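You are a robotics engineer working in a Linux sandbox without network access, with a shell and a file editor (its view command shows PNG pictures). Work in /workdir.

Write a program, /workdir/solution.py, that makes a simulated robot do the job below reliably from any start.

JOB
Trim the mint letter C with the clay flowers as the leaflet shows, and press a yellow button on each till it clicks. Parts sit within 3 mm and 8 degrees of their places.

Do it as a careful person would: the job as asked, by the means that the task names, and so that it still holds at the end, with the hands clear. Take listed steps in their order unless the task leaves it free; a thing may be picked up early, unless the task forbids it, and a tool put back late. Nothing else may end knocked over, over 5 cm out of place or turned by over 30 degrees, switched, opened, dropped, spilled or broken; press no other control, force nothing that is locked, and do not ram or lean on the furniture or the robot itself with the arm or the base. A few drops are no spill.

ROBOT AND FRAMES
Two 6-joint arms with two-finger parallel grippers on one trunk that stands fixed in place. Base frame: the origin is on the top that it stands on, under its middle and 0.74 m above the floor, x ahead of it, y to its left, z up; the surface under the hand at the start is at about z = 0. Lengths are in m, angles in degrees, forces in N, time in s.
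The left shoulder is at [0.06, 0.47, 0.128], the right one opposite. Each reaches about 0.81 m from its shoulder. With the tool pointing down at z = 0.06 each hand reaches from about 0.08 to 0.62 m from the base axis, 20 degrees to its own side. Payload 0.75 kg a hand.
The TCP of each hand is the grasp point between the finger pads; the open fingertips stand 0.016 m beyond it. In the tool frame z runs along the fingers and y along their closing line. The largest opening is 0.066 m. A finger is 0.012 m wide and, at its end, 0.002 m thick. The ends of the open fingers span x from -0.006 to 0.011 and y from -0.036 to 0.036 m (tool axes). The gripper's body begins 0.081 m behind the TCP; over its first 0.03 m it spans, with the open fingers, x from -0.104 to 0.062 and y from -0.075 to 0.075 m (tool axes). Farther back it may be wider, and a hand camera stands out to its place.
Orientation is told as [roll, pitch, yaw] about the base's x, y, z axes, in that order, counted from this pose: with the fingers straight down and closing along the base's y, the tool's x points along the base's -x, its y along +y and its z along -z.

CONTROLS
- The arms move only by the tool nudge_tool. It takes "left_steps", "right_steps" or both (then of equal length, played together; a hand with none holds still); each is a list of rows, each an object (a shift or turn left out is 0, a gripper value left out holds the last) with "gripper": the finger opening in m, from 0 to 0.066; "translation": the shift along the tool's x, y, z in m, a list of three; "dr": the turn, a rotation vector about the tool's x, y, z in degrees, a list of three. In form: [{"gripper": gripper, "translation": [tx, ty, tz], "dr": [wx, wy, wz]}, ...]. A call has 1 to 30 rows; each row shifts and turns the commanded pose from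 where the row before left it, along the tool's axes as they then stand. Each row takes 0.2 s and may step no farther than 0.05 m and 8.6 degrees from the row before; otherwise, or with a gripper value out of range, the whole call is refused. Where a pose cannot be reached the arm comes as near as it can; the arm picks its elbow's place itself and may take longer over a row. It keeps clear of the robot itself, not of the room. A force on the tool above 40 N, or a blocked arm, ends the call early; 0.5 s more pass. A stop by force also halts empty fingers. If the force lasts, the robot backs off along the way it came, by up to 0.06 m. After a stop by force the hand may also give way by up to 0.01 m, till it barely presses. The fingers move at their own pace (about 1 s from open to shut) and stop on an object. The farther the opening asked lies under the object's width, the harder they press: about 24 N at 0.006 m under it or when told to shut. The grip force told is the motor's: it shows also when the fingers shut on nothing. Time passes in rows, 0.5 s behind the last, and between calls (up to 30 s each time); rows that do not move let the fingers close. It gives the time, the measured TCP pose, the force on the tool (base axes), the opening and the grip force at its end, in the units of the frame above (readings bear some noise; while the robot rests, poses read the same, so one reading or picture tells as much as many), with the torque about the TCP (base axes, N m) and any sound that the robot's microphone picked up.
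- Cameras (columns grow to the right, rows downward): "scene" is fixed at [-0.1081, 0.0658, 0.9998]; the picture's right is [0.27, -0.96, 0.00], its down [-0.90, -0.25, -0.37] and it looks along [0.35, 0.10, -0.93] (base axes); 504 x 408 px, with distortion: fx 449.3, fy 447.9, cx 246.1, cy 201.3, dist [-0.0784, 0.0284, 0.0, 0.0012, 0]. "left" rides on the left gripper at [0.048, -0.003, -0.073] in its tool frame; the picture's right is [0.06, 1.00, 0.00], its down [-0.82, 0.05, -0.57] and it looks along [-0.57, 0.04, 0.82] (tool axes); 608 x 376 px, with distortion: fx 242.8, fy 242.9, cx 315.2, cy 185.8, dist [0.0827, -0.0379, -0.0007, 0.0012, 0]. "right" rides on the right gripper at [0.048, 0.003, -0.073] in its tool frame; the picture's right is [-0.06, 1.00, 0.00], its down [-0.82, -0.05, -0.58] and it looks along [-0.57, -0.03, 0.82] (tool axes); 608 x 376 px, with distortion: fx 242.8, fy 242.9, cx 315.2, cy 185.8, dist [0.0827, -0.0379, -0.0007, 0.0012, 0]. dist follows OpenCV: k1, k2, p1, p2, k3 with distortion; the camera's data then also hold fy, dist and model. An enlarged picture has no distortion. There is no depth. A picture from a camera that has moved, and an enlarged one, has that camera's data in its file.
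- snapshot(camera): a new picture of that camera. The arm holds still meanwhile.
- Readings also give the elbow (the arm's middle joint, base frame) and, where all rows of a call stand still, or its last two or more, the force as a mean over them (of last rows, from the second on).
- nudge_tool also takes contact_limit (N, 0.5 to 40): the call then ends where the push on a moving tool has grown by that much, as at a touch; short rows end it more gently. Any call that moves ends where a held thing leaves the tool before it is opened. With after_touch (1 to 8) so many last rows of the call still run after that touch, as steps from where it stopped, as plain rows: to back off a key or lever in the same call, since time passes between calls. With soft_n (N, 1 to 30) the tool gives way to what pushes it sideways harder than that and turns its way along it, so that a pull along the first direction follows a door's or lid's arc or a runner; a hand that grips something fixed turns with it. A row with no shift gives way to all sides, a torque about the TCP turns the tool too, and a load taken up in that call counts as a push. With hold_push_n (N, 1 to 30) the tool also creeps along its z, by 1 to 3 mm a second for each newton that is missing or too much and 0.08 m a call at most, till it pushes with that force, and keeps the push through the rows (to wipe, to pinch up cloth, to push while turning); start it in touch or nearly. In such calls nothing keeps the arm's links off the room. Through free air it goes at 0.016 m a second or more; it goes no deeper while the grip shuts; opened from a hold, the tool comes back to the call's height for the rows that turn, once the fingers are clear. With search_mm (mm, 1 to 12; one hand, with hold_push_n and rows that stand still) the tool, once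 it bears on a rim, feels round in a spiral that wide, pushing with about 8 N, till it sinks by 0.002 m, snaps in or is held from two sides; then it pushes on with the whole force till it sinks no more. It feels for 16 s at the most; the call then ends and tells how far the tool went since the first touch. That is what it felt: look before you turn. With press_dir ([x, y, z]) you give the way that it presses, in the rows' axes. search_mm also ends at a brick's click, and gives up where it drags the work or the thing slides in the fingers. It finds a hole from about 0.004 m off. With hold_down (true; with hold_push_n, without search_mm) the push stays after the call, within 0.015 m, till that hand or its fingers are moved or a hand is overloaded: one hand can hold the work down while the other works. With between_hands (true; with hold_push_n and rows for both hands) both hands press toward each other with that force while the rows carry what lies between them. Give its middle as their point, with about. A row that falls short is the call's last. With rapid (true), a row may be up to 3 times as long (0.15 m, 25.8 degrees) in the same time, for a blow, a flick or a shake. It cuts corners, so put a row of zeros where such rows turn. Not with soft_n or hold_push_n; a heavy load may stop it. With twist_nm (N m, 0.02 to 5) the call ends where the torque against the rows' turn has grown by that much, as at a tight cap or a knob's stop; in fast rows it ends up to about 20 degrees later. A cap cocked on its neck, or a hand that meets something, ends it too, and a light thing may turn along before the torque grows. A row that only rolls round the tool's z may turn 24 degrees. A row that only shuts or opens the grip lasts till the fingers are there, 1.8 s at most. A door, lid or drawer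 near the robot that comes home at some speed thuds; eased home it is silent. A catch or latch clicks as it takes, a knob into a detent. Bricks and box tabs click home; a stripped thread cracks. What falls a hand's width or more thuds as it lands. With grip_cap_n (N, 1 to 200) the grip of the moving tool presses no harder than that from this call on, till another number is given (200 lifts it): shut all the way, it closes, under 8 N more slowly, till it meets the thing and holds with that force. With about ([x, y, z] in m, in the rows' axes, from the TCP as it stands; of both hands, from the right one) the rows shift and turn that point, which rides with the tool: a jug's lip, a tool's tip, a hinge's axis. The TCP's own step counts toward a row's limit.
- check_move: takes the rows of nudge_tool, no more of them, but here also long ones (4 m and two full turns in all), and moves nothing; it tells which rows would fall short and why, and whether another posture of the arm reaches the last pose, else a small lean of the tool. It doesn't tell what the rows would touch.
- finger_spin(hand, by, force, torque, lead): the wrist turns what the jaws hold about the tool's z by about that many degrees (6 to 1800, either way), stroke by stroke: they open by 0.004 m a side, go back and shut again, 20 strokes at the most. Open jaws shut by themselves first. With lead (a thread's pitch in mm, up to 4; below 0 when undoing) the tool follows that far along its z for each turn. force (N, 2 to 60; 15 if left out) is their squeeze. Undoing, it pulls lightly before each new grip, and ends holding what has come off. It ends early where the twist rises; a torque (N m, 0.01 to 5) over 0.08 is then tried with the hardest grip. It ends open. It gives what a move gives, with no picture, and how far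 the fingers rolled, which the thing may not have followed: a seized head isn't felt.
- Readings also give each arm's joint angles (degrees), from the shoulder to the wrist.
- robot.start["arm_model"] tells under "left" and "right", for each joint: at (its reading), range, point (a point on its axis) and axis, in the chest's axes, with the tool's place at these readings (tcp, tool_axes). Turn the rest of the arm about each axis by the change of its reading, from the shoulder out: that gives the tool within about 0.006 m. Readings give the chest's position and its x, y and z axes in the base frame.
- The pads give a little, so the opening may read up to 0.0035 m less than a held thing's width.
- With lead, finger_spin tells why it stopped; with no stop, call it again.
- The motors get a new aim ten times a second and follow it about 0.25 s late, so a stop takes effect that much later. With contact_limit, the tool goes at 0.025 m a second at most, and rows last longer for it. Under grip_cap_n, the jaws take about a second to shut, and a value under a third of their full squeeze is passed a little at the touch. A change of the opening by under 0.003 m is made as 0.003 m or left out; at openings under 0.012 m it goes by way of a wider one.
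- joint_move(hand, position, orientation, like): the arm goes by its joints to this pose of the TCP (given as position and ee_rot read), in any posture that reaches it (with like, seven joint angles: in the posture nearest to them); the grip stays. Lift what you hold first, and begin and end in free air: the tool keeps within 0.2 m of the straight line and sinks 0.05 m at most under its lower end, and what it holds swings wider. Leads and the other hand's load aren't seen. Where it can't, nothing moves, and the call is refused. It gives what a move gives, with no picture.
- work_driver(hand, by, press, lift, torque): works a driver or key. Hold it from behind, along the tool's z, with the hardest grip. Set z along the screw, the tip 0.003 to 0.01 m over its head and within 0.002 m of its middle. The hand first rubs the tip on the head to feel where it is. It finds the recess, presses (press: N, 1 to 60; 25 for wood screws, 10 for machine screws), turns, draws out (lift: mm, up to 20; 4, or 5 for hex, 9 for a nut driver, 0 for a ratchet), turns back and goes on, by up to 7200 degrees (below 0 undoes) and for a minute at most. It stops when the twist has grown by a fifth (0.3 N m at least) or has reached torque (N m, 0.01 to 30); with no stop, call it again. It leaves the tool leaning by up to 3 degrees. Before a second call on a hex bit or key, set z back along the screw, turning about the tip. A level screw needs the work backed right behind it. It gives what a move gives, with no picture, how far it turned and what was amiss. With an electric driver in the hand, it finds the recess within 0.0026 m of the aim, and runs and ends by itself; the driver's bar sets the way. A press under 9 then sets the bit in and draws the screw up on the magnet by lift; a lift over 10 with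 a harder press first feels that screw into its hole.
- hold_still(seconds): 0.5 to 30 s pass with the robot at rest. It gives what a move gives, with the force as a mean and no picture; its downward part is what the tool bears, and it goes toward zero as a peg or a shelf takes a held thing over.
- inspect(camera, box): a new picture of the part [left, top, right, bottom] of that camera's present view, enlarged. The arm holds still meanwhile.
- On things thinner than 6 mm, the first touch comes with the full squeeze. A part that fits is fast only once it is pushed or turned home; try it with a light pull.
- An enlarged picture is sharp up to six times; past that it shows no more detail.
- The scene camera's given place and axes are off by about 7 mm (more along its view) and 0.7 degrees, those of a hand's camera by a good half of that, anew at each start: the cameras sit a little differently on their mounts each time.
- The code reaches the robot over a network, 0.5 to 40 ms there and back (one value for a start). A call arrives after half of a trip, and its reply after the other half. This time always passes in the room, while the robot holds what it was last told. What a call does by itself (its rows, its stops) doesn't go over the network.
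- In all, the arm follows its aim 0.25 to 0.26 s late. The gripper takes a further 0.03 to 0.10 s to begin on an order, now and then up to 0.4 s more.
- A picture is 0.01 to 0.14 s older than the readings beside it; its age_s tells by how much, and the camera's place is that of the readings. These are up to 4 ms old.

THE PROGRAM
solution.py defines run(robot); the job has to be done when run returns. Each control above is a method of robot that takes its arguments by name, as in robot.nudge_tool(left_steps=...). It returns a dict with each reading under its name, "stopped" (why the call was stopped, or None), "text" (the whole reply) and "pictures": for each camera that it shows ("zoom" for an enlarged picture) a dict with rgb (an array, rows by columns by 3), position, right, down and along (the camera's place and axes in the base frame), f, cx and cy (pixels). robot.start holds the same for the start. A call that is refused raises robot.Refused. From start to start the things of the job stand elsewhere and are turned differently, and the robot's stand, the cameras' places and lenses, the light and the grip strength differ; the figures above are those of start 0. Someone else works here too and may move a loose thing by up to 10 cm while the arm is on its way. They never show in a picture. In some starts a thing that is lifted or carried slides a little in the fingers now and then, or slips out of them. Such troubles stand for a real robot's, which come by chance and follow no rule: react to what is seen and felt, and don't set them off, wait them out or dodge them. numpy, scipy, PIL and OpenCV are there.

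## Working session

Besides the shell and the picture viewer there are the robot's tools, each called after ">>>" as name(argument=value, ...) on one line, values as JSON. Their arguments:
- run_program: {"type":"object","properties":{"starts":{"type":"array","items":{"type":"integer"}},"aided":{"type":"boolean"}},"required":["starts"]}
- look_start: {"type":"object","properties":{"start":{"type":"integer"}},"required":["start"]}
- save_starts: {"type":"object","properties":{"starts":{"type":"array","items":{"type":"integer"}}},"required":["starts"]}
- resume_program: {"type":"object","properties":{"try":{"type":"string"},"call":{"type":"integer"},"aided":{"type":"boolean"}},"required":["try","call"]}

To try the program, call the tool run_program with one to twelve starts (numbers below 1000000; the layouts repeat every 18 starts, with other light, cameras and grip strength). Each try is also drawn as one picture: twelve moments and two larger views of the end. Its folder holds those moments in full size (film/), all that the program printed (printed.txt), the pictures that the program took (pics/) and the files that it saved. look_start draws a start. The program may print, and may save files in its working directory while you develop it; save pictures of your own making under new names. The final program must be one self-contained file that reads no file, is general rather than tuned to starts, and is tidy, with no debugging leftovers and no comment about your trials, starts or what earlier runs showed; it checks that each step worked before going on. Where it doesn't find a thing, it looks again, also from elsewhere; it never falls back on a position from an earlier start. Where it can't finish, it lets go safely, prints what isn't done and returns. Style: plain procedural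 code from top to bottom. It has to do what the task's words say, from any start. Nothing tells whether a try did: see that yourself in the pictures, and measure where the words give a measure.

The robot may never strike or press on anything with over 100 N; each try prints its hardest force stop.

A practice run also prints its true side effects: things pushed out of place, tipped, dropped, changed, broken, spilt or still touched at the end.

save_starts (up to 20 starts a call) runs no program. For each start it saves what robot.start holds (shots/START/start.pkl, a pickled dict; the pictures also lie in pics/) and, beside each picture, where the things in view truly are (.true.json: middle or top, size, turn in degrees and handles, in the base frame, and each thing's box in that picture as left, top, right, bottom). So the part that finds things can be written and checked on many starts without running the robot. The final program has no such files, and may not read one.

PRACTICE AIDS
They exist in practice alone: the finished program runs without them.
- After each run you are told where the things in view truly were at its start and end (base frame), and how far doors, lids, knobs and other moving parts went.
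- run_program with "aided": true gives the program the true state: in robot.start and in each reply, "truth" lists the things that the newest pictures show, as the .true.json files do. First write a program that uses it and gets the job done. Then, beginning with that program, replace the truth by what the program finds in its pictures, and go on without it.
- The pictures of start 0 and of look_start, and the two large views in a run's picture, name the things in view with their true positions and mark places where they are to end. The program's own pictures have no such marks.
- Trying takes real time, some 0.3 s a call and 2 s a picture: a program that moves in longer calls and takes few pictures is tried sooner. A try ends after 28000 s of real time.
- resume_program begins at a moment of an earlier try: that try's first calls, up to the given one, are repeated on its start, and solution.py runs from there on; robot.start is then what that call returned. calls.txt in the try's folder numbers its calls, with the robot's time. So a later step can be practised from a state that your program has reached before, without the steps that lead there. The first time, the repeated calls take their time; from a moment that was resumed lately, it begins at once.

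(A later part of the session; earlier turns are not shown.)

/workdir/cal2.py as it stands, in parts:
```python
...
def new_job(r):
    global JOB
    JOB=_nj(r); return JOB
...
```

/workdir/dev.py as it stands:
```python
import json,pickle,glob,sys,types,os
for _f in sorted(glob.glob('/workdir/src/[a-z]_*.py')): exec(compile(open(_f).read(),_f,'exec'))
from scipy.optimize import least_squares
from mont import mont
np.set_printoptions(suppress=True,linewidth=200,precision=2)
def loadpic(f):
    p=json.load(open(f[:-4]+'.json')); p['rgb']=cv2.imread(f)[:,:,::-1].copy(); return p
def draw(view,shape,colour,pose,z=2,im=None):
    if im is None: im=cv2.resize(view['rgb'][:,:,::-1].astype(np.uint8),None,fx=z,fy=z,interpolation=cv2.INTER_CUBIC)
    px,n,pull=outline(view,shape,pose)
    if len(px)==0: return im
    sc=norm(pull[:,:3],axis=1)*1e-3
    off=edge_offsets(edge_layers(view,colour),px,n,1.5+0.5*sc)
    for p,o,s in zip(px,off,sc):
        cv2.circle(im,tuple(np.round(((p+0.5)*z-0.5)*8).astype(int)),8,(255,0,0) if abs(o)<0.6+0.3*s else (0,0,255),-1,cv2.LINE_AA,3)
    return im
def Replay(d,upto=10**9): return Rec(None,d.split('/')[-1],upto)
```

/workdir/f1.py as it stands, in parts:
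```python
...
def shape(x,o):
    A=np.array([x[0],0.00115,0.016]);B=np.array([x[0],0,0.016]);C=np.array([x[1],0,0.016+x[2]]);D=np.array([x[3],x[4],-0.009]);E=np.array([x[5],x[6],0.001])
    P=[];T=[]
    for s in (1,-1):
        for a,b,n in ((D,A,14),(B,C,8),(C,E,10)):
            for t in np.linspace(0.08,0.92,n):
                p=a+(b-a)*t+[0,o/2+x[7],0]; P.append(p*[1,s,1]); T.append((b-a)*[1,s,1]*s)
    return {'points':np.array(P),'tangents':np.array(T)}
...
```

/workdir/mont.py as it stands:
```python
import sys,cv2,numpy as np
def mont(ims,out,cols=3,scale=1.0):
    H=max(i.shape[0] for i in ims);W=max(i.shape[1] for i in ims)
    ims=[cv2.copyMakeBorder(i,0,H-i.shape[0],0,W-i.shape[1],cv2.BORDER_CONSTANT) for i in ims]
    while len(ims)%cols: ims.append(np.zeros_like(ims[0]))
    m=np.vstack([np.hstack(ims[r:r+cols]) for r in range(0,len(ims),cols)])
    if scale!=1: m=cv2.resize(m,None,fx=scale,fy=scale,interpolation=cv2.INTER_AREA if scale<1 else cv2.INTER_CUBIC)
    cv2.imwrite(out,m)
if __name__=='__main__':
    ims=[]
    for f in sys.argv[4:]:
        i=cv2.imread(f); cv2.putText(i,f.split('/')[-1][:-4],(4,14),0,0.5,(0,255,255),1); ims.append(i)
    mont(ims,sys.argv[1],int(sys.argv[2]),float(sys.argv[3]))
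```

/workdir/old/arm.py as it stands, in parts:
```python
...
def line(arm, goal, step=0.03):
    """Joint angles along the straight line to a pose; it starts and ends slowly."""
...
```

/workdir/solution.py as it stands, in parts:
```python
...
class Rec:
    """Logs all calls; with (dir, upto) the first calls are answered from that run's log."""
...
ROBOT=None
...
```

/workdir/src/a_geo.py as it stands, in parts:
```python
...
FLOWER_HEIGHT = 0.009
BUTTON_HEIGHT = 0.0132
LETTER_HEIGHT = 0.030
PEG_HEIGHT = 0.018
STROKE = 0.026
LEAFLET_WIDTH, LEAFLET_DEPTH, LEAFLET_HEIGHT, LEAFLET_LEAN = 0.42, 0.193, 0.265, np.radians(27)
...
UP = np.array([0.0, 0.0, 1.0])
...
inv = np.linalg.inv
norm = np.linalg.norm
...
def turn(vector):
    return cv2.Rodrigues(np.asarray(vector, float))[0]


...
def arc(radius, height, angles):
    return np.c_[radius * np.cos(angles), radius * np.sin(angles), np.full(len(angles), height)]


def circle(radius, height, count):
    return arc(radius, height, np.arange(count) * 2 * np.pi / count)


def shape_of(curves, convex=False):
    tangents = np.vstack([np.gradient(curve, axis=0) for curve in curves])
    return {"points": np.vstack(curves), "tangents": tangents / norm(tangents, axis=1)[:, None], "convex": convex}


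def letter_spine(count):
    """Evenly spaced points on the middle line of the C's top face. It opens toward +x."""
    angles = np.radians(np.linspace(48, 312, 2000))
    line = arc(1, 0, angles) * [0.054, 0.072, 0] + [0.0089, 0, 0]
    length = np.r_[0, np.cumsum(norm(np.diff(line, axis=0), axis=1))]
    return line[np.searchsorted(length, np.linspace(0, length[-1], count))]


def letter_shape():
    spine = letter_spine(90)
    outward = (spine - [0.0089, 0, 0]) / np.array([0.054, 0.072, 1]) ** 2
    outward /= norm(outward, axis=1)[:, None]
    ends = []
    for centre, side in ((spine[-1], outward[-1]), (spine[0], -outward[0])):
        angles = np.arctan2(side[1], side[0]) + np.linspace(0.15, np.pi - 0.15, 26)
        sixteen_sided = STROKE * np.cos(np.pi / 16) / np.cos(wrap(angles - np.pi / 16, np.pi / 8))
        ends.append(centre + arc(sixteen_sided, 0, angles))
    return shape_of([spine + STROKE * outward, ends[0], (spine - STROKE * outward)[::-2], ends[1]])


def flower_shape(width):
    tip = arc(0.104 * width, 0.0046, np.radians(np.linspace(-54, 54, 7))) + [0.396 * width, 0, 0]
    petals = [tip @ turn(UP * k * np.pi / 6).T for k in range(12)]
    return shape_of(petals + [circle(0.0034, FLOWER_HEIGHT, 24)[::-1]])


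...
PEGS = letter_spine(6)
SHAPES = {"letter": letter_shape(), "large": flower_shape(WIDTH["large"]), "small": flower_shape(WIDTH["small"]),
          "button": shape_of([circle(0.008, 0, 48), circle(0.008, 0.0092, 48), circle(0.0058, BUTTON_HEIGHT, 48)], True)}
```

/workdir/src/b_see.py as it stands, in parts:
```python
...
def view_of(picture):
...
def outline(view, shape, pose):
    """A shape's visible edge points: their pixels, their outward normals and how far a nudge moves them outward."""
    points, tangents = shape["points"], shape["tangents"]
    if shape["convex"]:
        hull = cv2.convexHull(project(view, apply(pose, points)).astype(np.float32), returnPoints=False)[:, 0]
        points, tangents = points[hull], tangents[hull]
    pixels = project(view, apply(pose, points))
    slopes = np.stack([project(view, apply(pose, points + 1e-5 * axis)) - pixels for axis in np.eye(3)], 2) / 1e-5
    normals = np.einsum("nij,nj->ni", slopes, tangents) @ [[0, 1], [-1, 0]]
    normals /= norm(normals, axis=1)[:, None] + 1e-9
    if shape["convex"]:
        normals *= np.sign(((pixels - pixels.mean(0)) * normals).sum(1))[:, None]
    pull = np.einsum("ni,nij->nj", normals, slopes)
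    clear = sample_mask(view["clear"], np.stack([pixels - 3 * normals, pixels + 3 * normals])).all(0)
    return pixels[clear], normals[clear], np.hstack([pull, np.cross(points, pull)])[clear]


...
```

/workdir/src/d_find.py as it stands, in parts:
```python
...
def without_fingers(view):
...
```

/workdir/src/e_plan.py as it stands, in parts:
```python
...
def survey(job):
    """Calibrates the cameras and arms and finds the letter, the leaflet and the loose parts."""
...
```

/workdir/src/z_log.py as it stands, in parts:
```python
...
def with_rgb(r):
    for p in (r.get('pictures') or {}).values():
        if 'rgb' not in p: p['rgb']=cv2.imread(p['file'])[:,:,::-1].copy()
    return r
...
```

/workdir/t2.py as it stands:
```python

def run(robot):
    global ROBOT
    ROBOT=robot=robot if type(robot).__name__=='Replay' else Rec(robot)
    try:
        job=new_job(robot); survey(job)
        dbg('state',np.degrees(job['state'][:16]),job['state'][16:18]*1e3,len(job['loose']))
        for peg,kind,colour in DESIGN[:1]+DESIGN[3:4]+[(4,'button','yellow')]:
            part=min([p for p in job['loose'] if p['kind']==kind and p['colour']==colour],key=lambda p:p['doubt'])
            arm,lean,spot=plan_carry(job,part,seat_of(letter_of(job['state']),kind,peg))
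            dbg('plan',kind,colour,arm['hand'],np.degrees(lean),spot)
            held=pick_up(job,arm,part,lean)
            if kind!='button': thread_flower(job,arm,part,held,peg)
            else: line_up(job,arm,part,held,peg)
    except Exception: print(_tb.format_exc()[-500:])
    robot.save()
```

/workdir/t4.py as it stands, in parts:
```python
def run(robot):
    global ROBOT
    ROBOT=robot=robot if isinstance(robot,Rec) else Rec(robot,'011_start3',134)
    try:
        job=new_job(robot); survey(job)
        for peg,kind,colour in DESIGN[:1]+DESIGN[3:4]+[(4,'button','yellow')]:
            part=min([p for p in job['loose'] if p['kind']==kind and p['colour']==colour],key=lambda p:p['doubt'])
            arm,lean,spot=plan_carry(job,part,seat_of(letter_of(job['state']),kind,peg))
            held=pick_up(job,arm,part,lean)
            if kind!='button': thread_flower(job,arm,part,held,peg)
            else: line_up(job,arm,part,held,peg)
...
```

View /workdir/v/a.png

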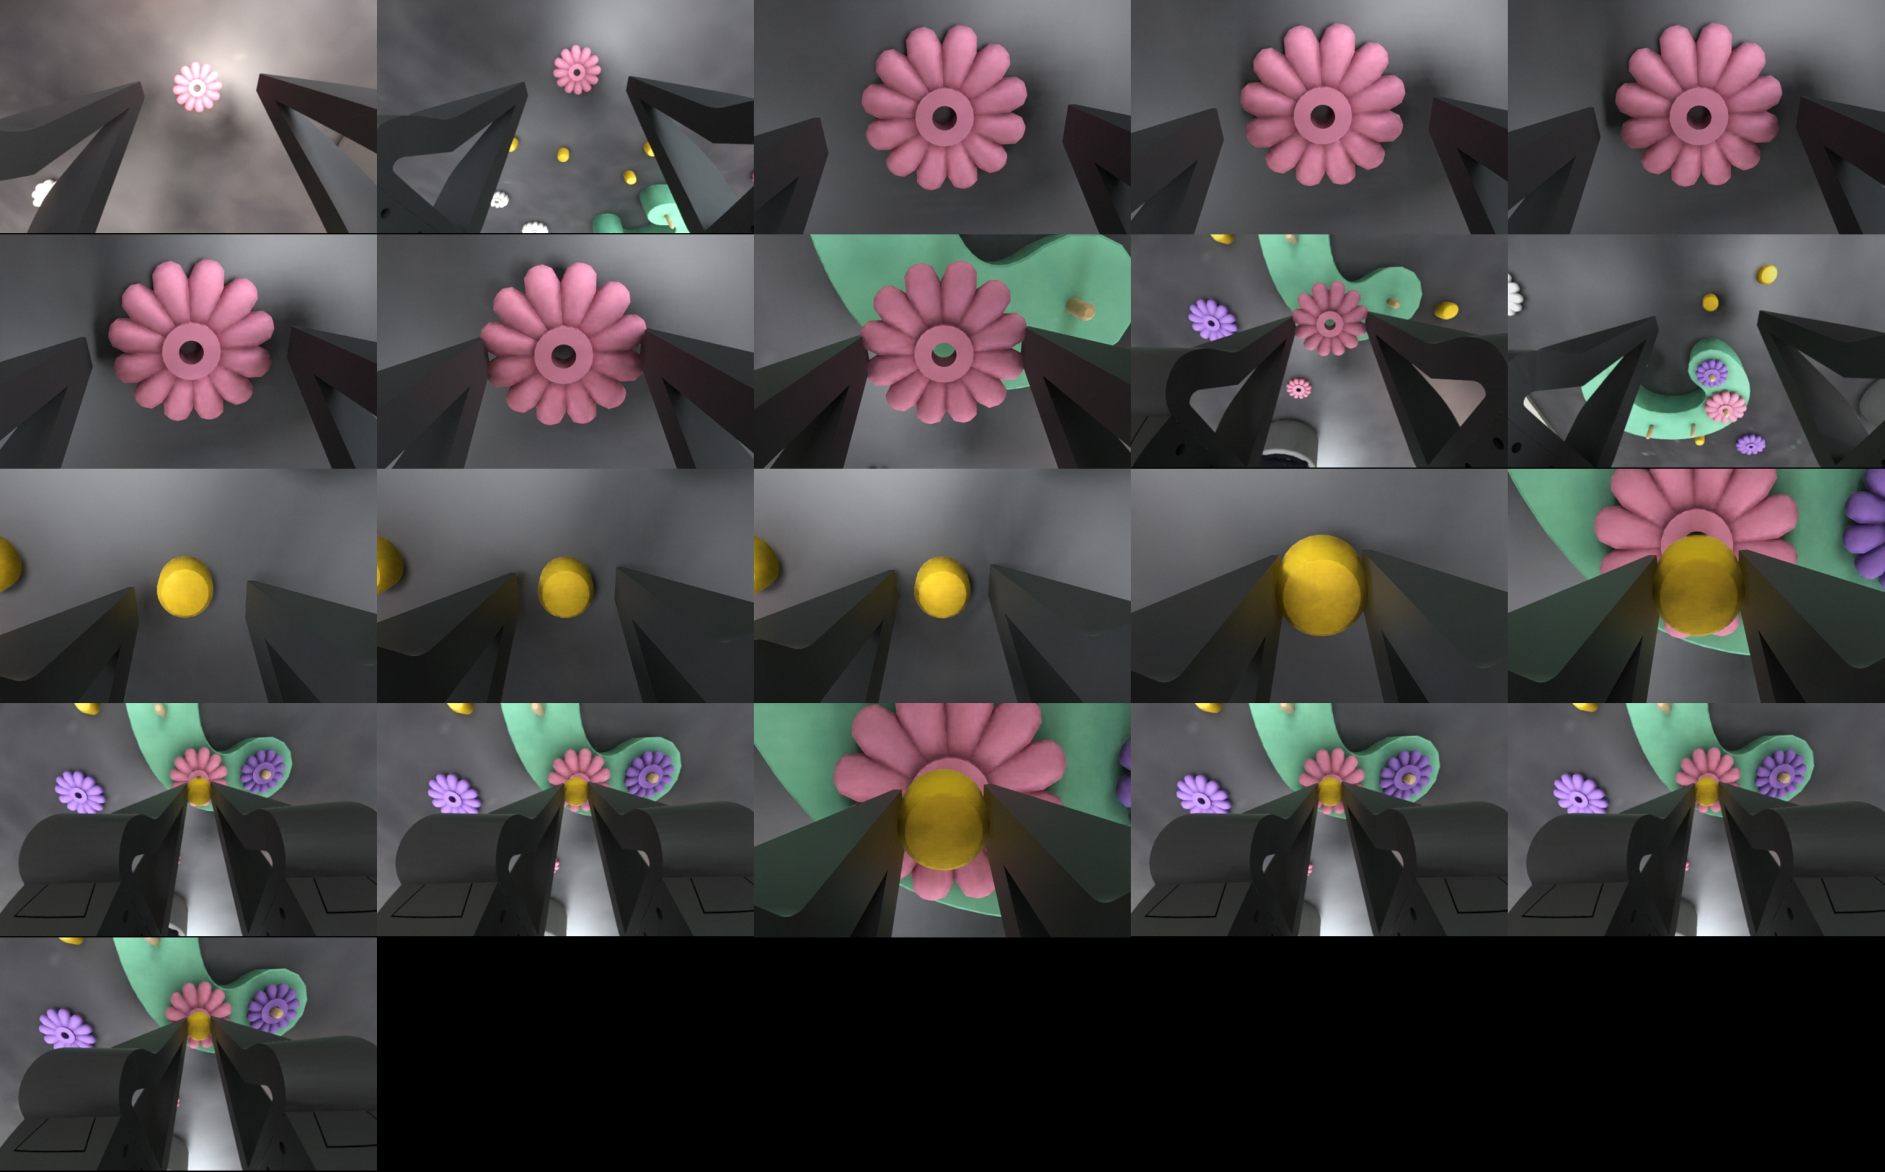

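```bash
cd /workdir && python3 - <<'EOF'
import re
s=open('src/a_geo.py').read()
s=s.replace('''BUTTON_HEIGHT = 0.0132
LETTER_HEIGHT = 0.030
PEG_HEIGHT = 0.018
''','''BUTTON_HEIGHT = 0.0127
LETTER_HEIGHT, LETTER_BEVEL = 0.032, 0.0012
PEG_HEIGHT, PEG_RADIUS = 0.016, 0.003
''')
s=s.replace('''def shape_of(curves, convex=False):
    tangents = np.vstack([np.gradient(curve, axis=0) for curve in curves])
    return {"points": np.vstack(curves), "tangents": tangents / norm(tangents, axis=1)[:, None], "convex": convex}
''','''def shape_of(curves, rounding=0.0, convex=False):
    """With rounding, a curve is the middle line of a round edge of that radius."""
    tangents = np.vstack([np.gradient(curve, axis=0) for curve in curves])
    return {"points": np.vstack(curves), "tangents": tangents / norm(tangents, axis=1)[:, None], "convex": convex,
            "rounding": np.repeat(np.broadcast_to(rounding, len(curves)), [len(curve) for curve in curves])}
''')
s=s.replace('''    return line[np.searchsorted(length, np.linspace(0, length[-1], count))]
''','''    return np.array([np.interp(np.linspace(0, length[-1], count), length, column) for column in line.T]).T
''')
s=s.replace('''    return shape_of([spine + STROKE * outward, ends[0], (spine - STROKE * outward)[::-2], ends[1]])
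''','''    curves = [spine + STROKE * outward, ends[0], (spine - STROKE * outward)[::-2], ends[1]]
    return shape_of([curve - LETTER_BEVEL * UP for curve in curves])
''')
s=s.replace('''def flower_shape(width):
    tip = arc(0.104 * width, 0.0046, np.radians(np.linspace(-54, 54, 7))) + [0.396 * width, 0, 0]
    petals = [tip @ turn(UP * k * np.pi / 6).T for k in range(12)]
    return shape_of(petals + [circle(0.0034, FLOWER_HEIGHT, 24)[::-1]])
''','''def flower_shape(radius, tip_radius):
    rounding = 0.0038
    tip = arc(tip_radius - rounding, FLOWER_HEIGHT / 2, np.radians(np.linspace(-54, 54, 7))) + [radius - tip_radius, 0, 0]
    petals = [tip @ turn(UP * k * np.pi / 6).T for k in range(12)]
    return shape_of(petals + [circle(0.0034, FLOWER_HEIGHT, 24)[::-1]], [rounding] * 12 + [0])
''')
a=s.index('SHAPES = ')
s=s[:a]+'''SHAPES = {"letter": letter_shape(), "large": flower_shape(0.0251, 0.0051), "small": flower_shape(0.0176, 0.004),
          "button": shape_of([circle(0.0079, 0, 48), circle(0.0079, 0.0092, 48), circle(0.0058, BUTTON_HEIGHT, 48)],
                             convex=True)}
'''
open('src/a_geo.py','w').write(s)
s=open('src/b_see.py').read()
s=s.replace('''    points, tangents = shape["points"], shape["tangents"]
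    if shape["convex"]:
''','''    tangents = shape["tangents"]
    bulge = np.cross(tangents, inv(pose)[:3, 3] - shape["points"])
    points = shape["points"] + bulge * (shape["rounding"] / norm(bulge, axis=1))[:, None]
    if shape["convex"]:
''')
open('src/b_see.py','w').write(s)
EOF
cat > cal4.py <<'EOF'
QUIET=True
exec(open('dev.py').read())
exec(open('t2.py').read().replace("robot if type(robot).__name__=='Replay' else Rec(robot)","robot"))
views=[]
_look=look
def look(arm,*a):
    v=_look(arm,*a); v['n']=arm['robot'].n; v['zoom']=bool(a); views.append(v); return v
_fit=fit
fits=[]
def fit(view,shape,colour,*a):
    r=_fit(view,shape,colour,*a); fits.append((ROBOT.n,view,shape,colour,r)); return r
R=Replay('011_start3')
try: run(R)
except Done as e: print(e)
print('\n'.join(l for l in _LINES))
ims=[]
for n in (35,56,88,125,134):
    v=[v for v in views if v['n']==n][0]; im=v['rgb'][:,:,::-1].copy(); im=(255*(im/255)**0.6); im[v['clear']==0,2]+=50; ims.append(np.clip(im,0,255).astype(np.uint8))
for n,v,s,c,r in fits:
    if n in (46,55,82,87,118,124,133): ims.append(draw(v,s,c,r['pose'],1))
print([(f[0],f[3]) for f in fits if f[3]!='mint'])
mont(ims,'v/a.png',3,1)
EOF
python3 cal4.py
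```

```text
(52, 'nudge_tool', 'inspect')
37 state [ 0.84  0.26  0.24 -1.28 -2.43 -1.71  0.27  0.07 -0.89  0.09 -0.01  0.81 -0.13 -1.04  0.13 -0.02] [315.21 -27.92] 15
37 plan large pink right 8.0 None
43 pick 0.006 [ 197.43 -304.73    1.41] [  5.    -0.56 -23.12]
45 pick 0.0 [ 197.36 -304.5     1.12] [ 1.31  0.36 -8.34]
47 pick None [ 197.12 -304.86    1.18] [-0.38 -0.78 -2.89]
49 pick None [ 197.12 -304.73    1.22] [ 0.85 -0.99 -1.9 ]
51 grip 0.0464 32.2Traceback (most recent call last):
  File "/workdir/cal4.py", line 18, in <module>
    v=[v for v in views if v['n']==n][0]; im=v['rgb'][:,:,::-1].copy(); im=(255*(im/255)**0.6); im[v['clear']==0,2]+=50; ims.append(np.clip(im,0,255).astype(np.uint8))
      ~~~~~~~~~~~~~~~~~~~~~~~~~~~~~~~^^^
IndexError: list index out of range
```

View /workdir/v/a.png

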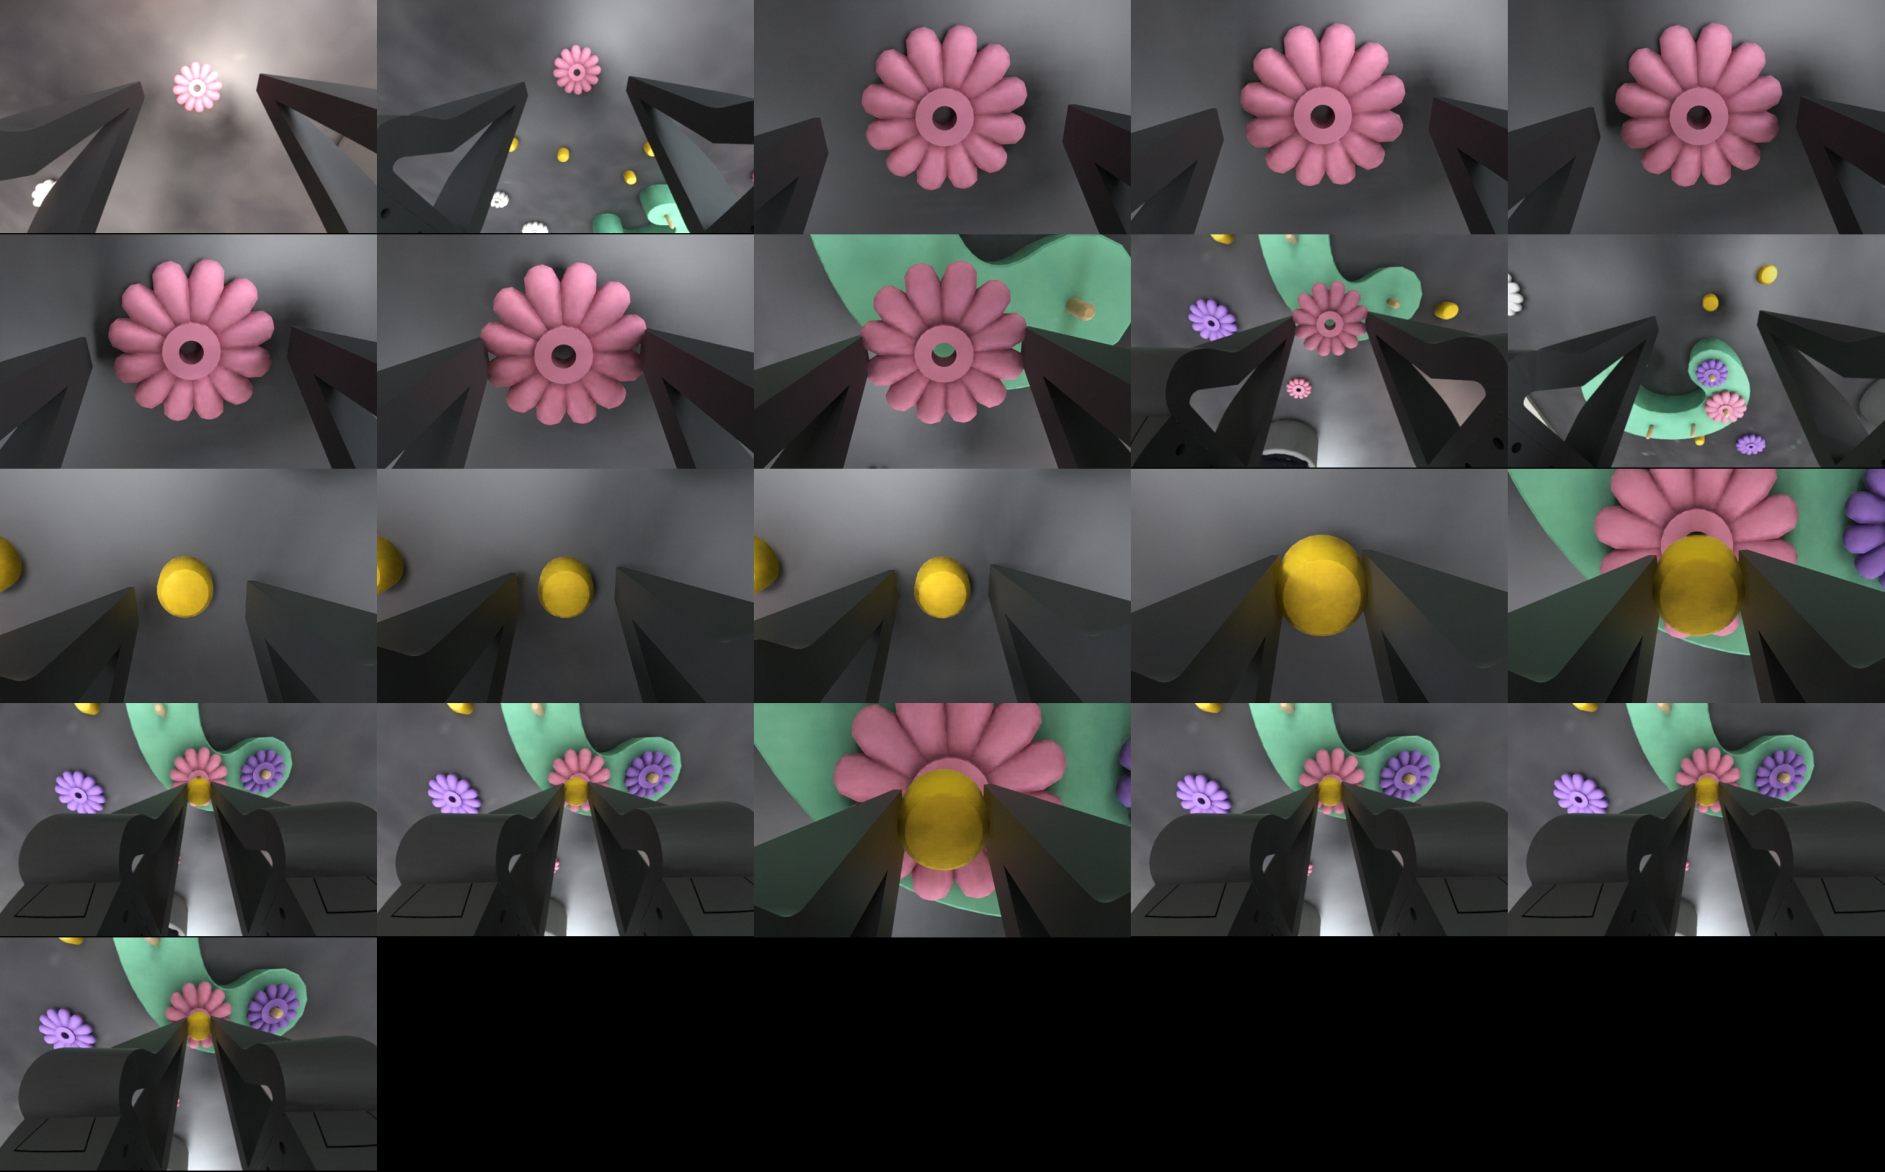

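```bash
cd /workdir && cat > cal4.py <<'EOF'
QUIET=True
exec(open('dev.py').read())
R=ROBOT=Replay('011_start3'); job=new_job(R); survey(job)
log=R.old; ims=[]
for n in (35,56,88,105,125,134):
    r=with_rgb(log[n][2]); h=list(r['pictures'])[0]; arm=job['arms'][h]
    op=[x[2][h+'_gripper_width'] for x in log[:n] if h+'_gripper_width' in x[2]][-1]
    v=without_fingers(dict(view_of(r['pictures'][h]),arm=arm,opening=op))
    im=v['rgb'][:,:,::-1].copy(); im=(255*(im/255)**0.6); im[v['clear']==0,2]+=50; ims.append(np.clip(im,0,255).astype(np.uint8))
mont(ims,'v/a.png',3,1)
EOF
python3 cal4.py && echo ok
```

```text
ok
```

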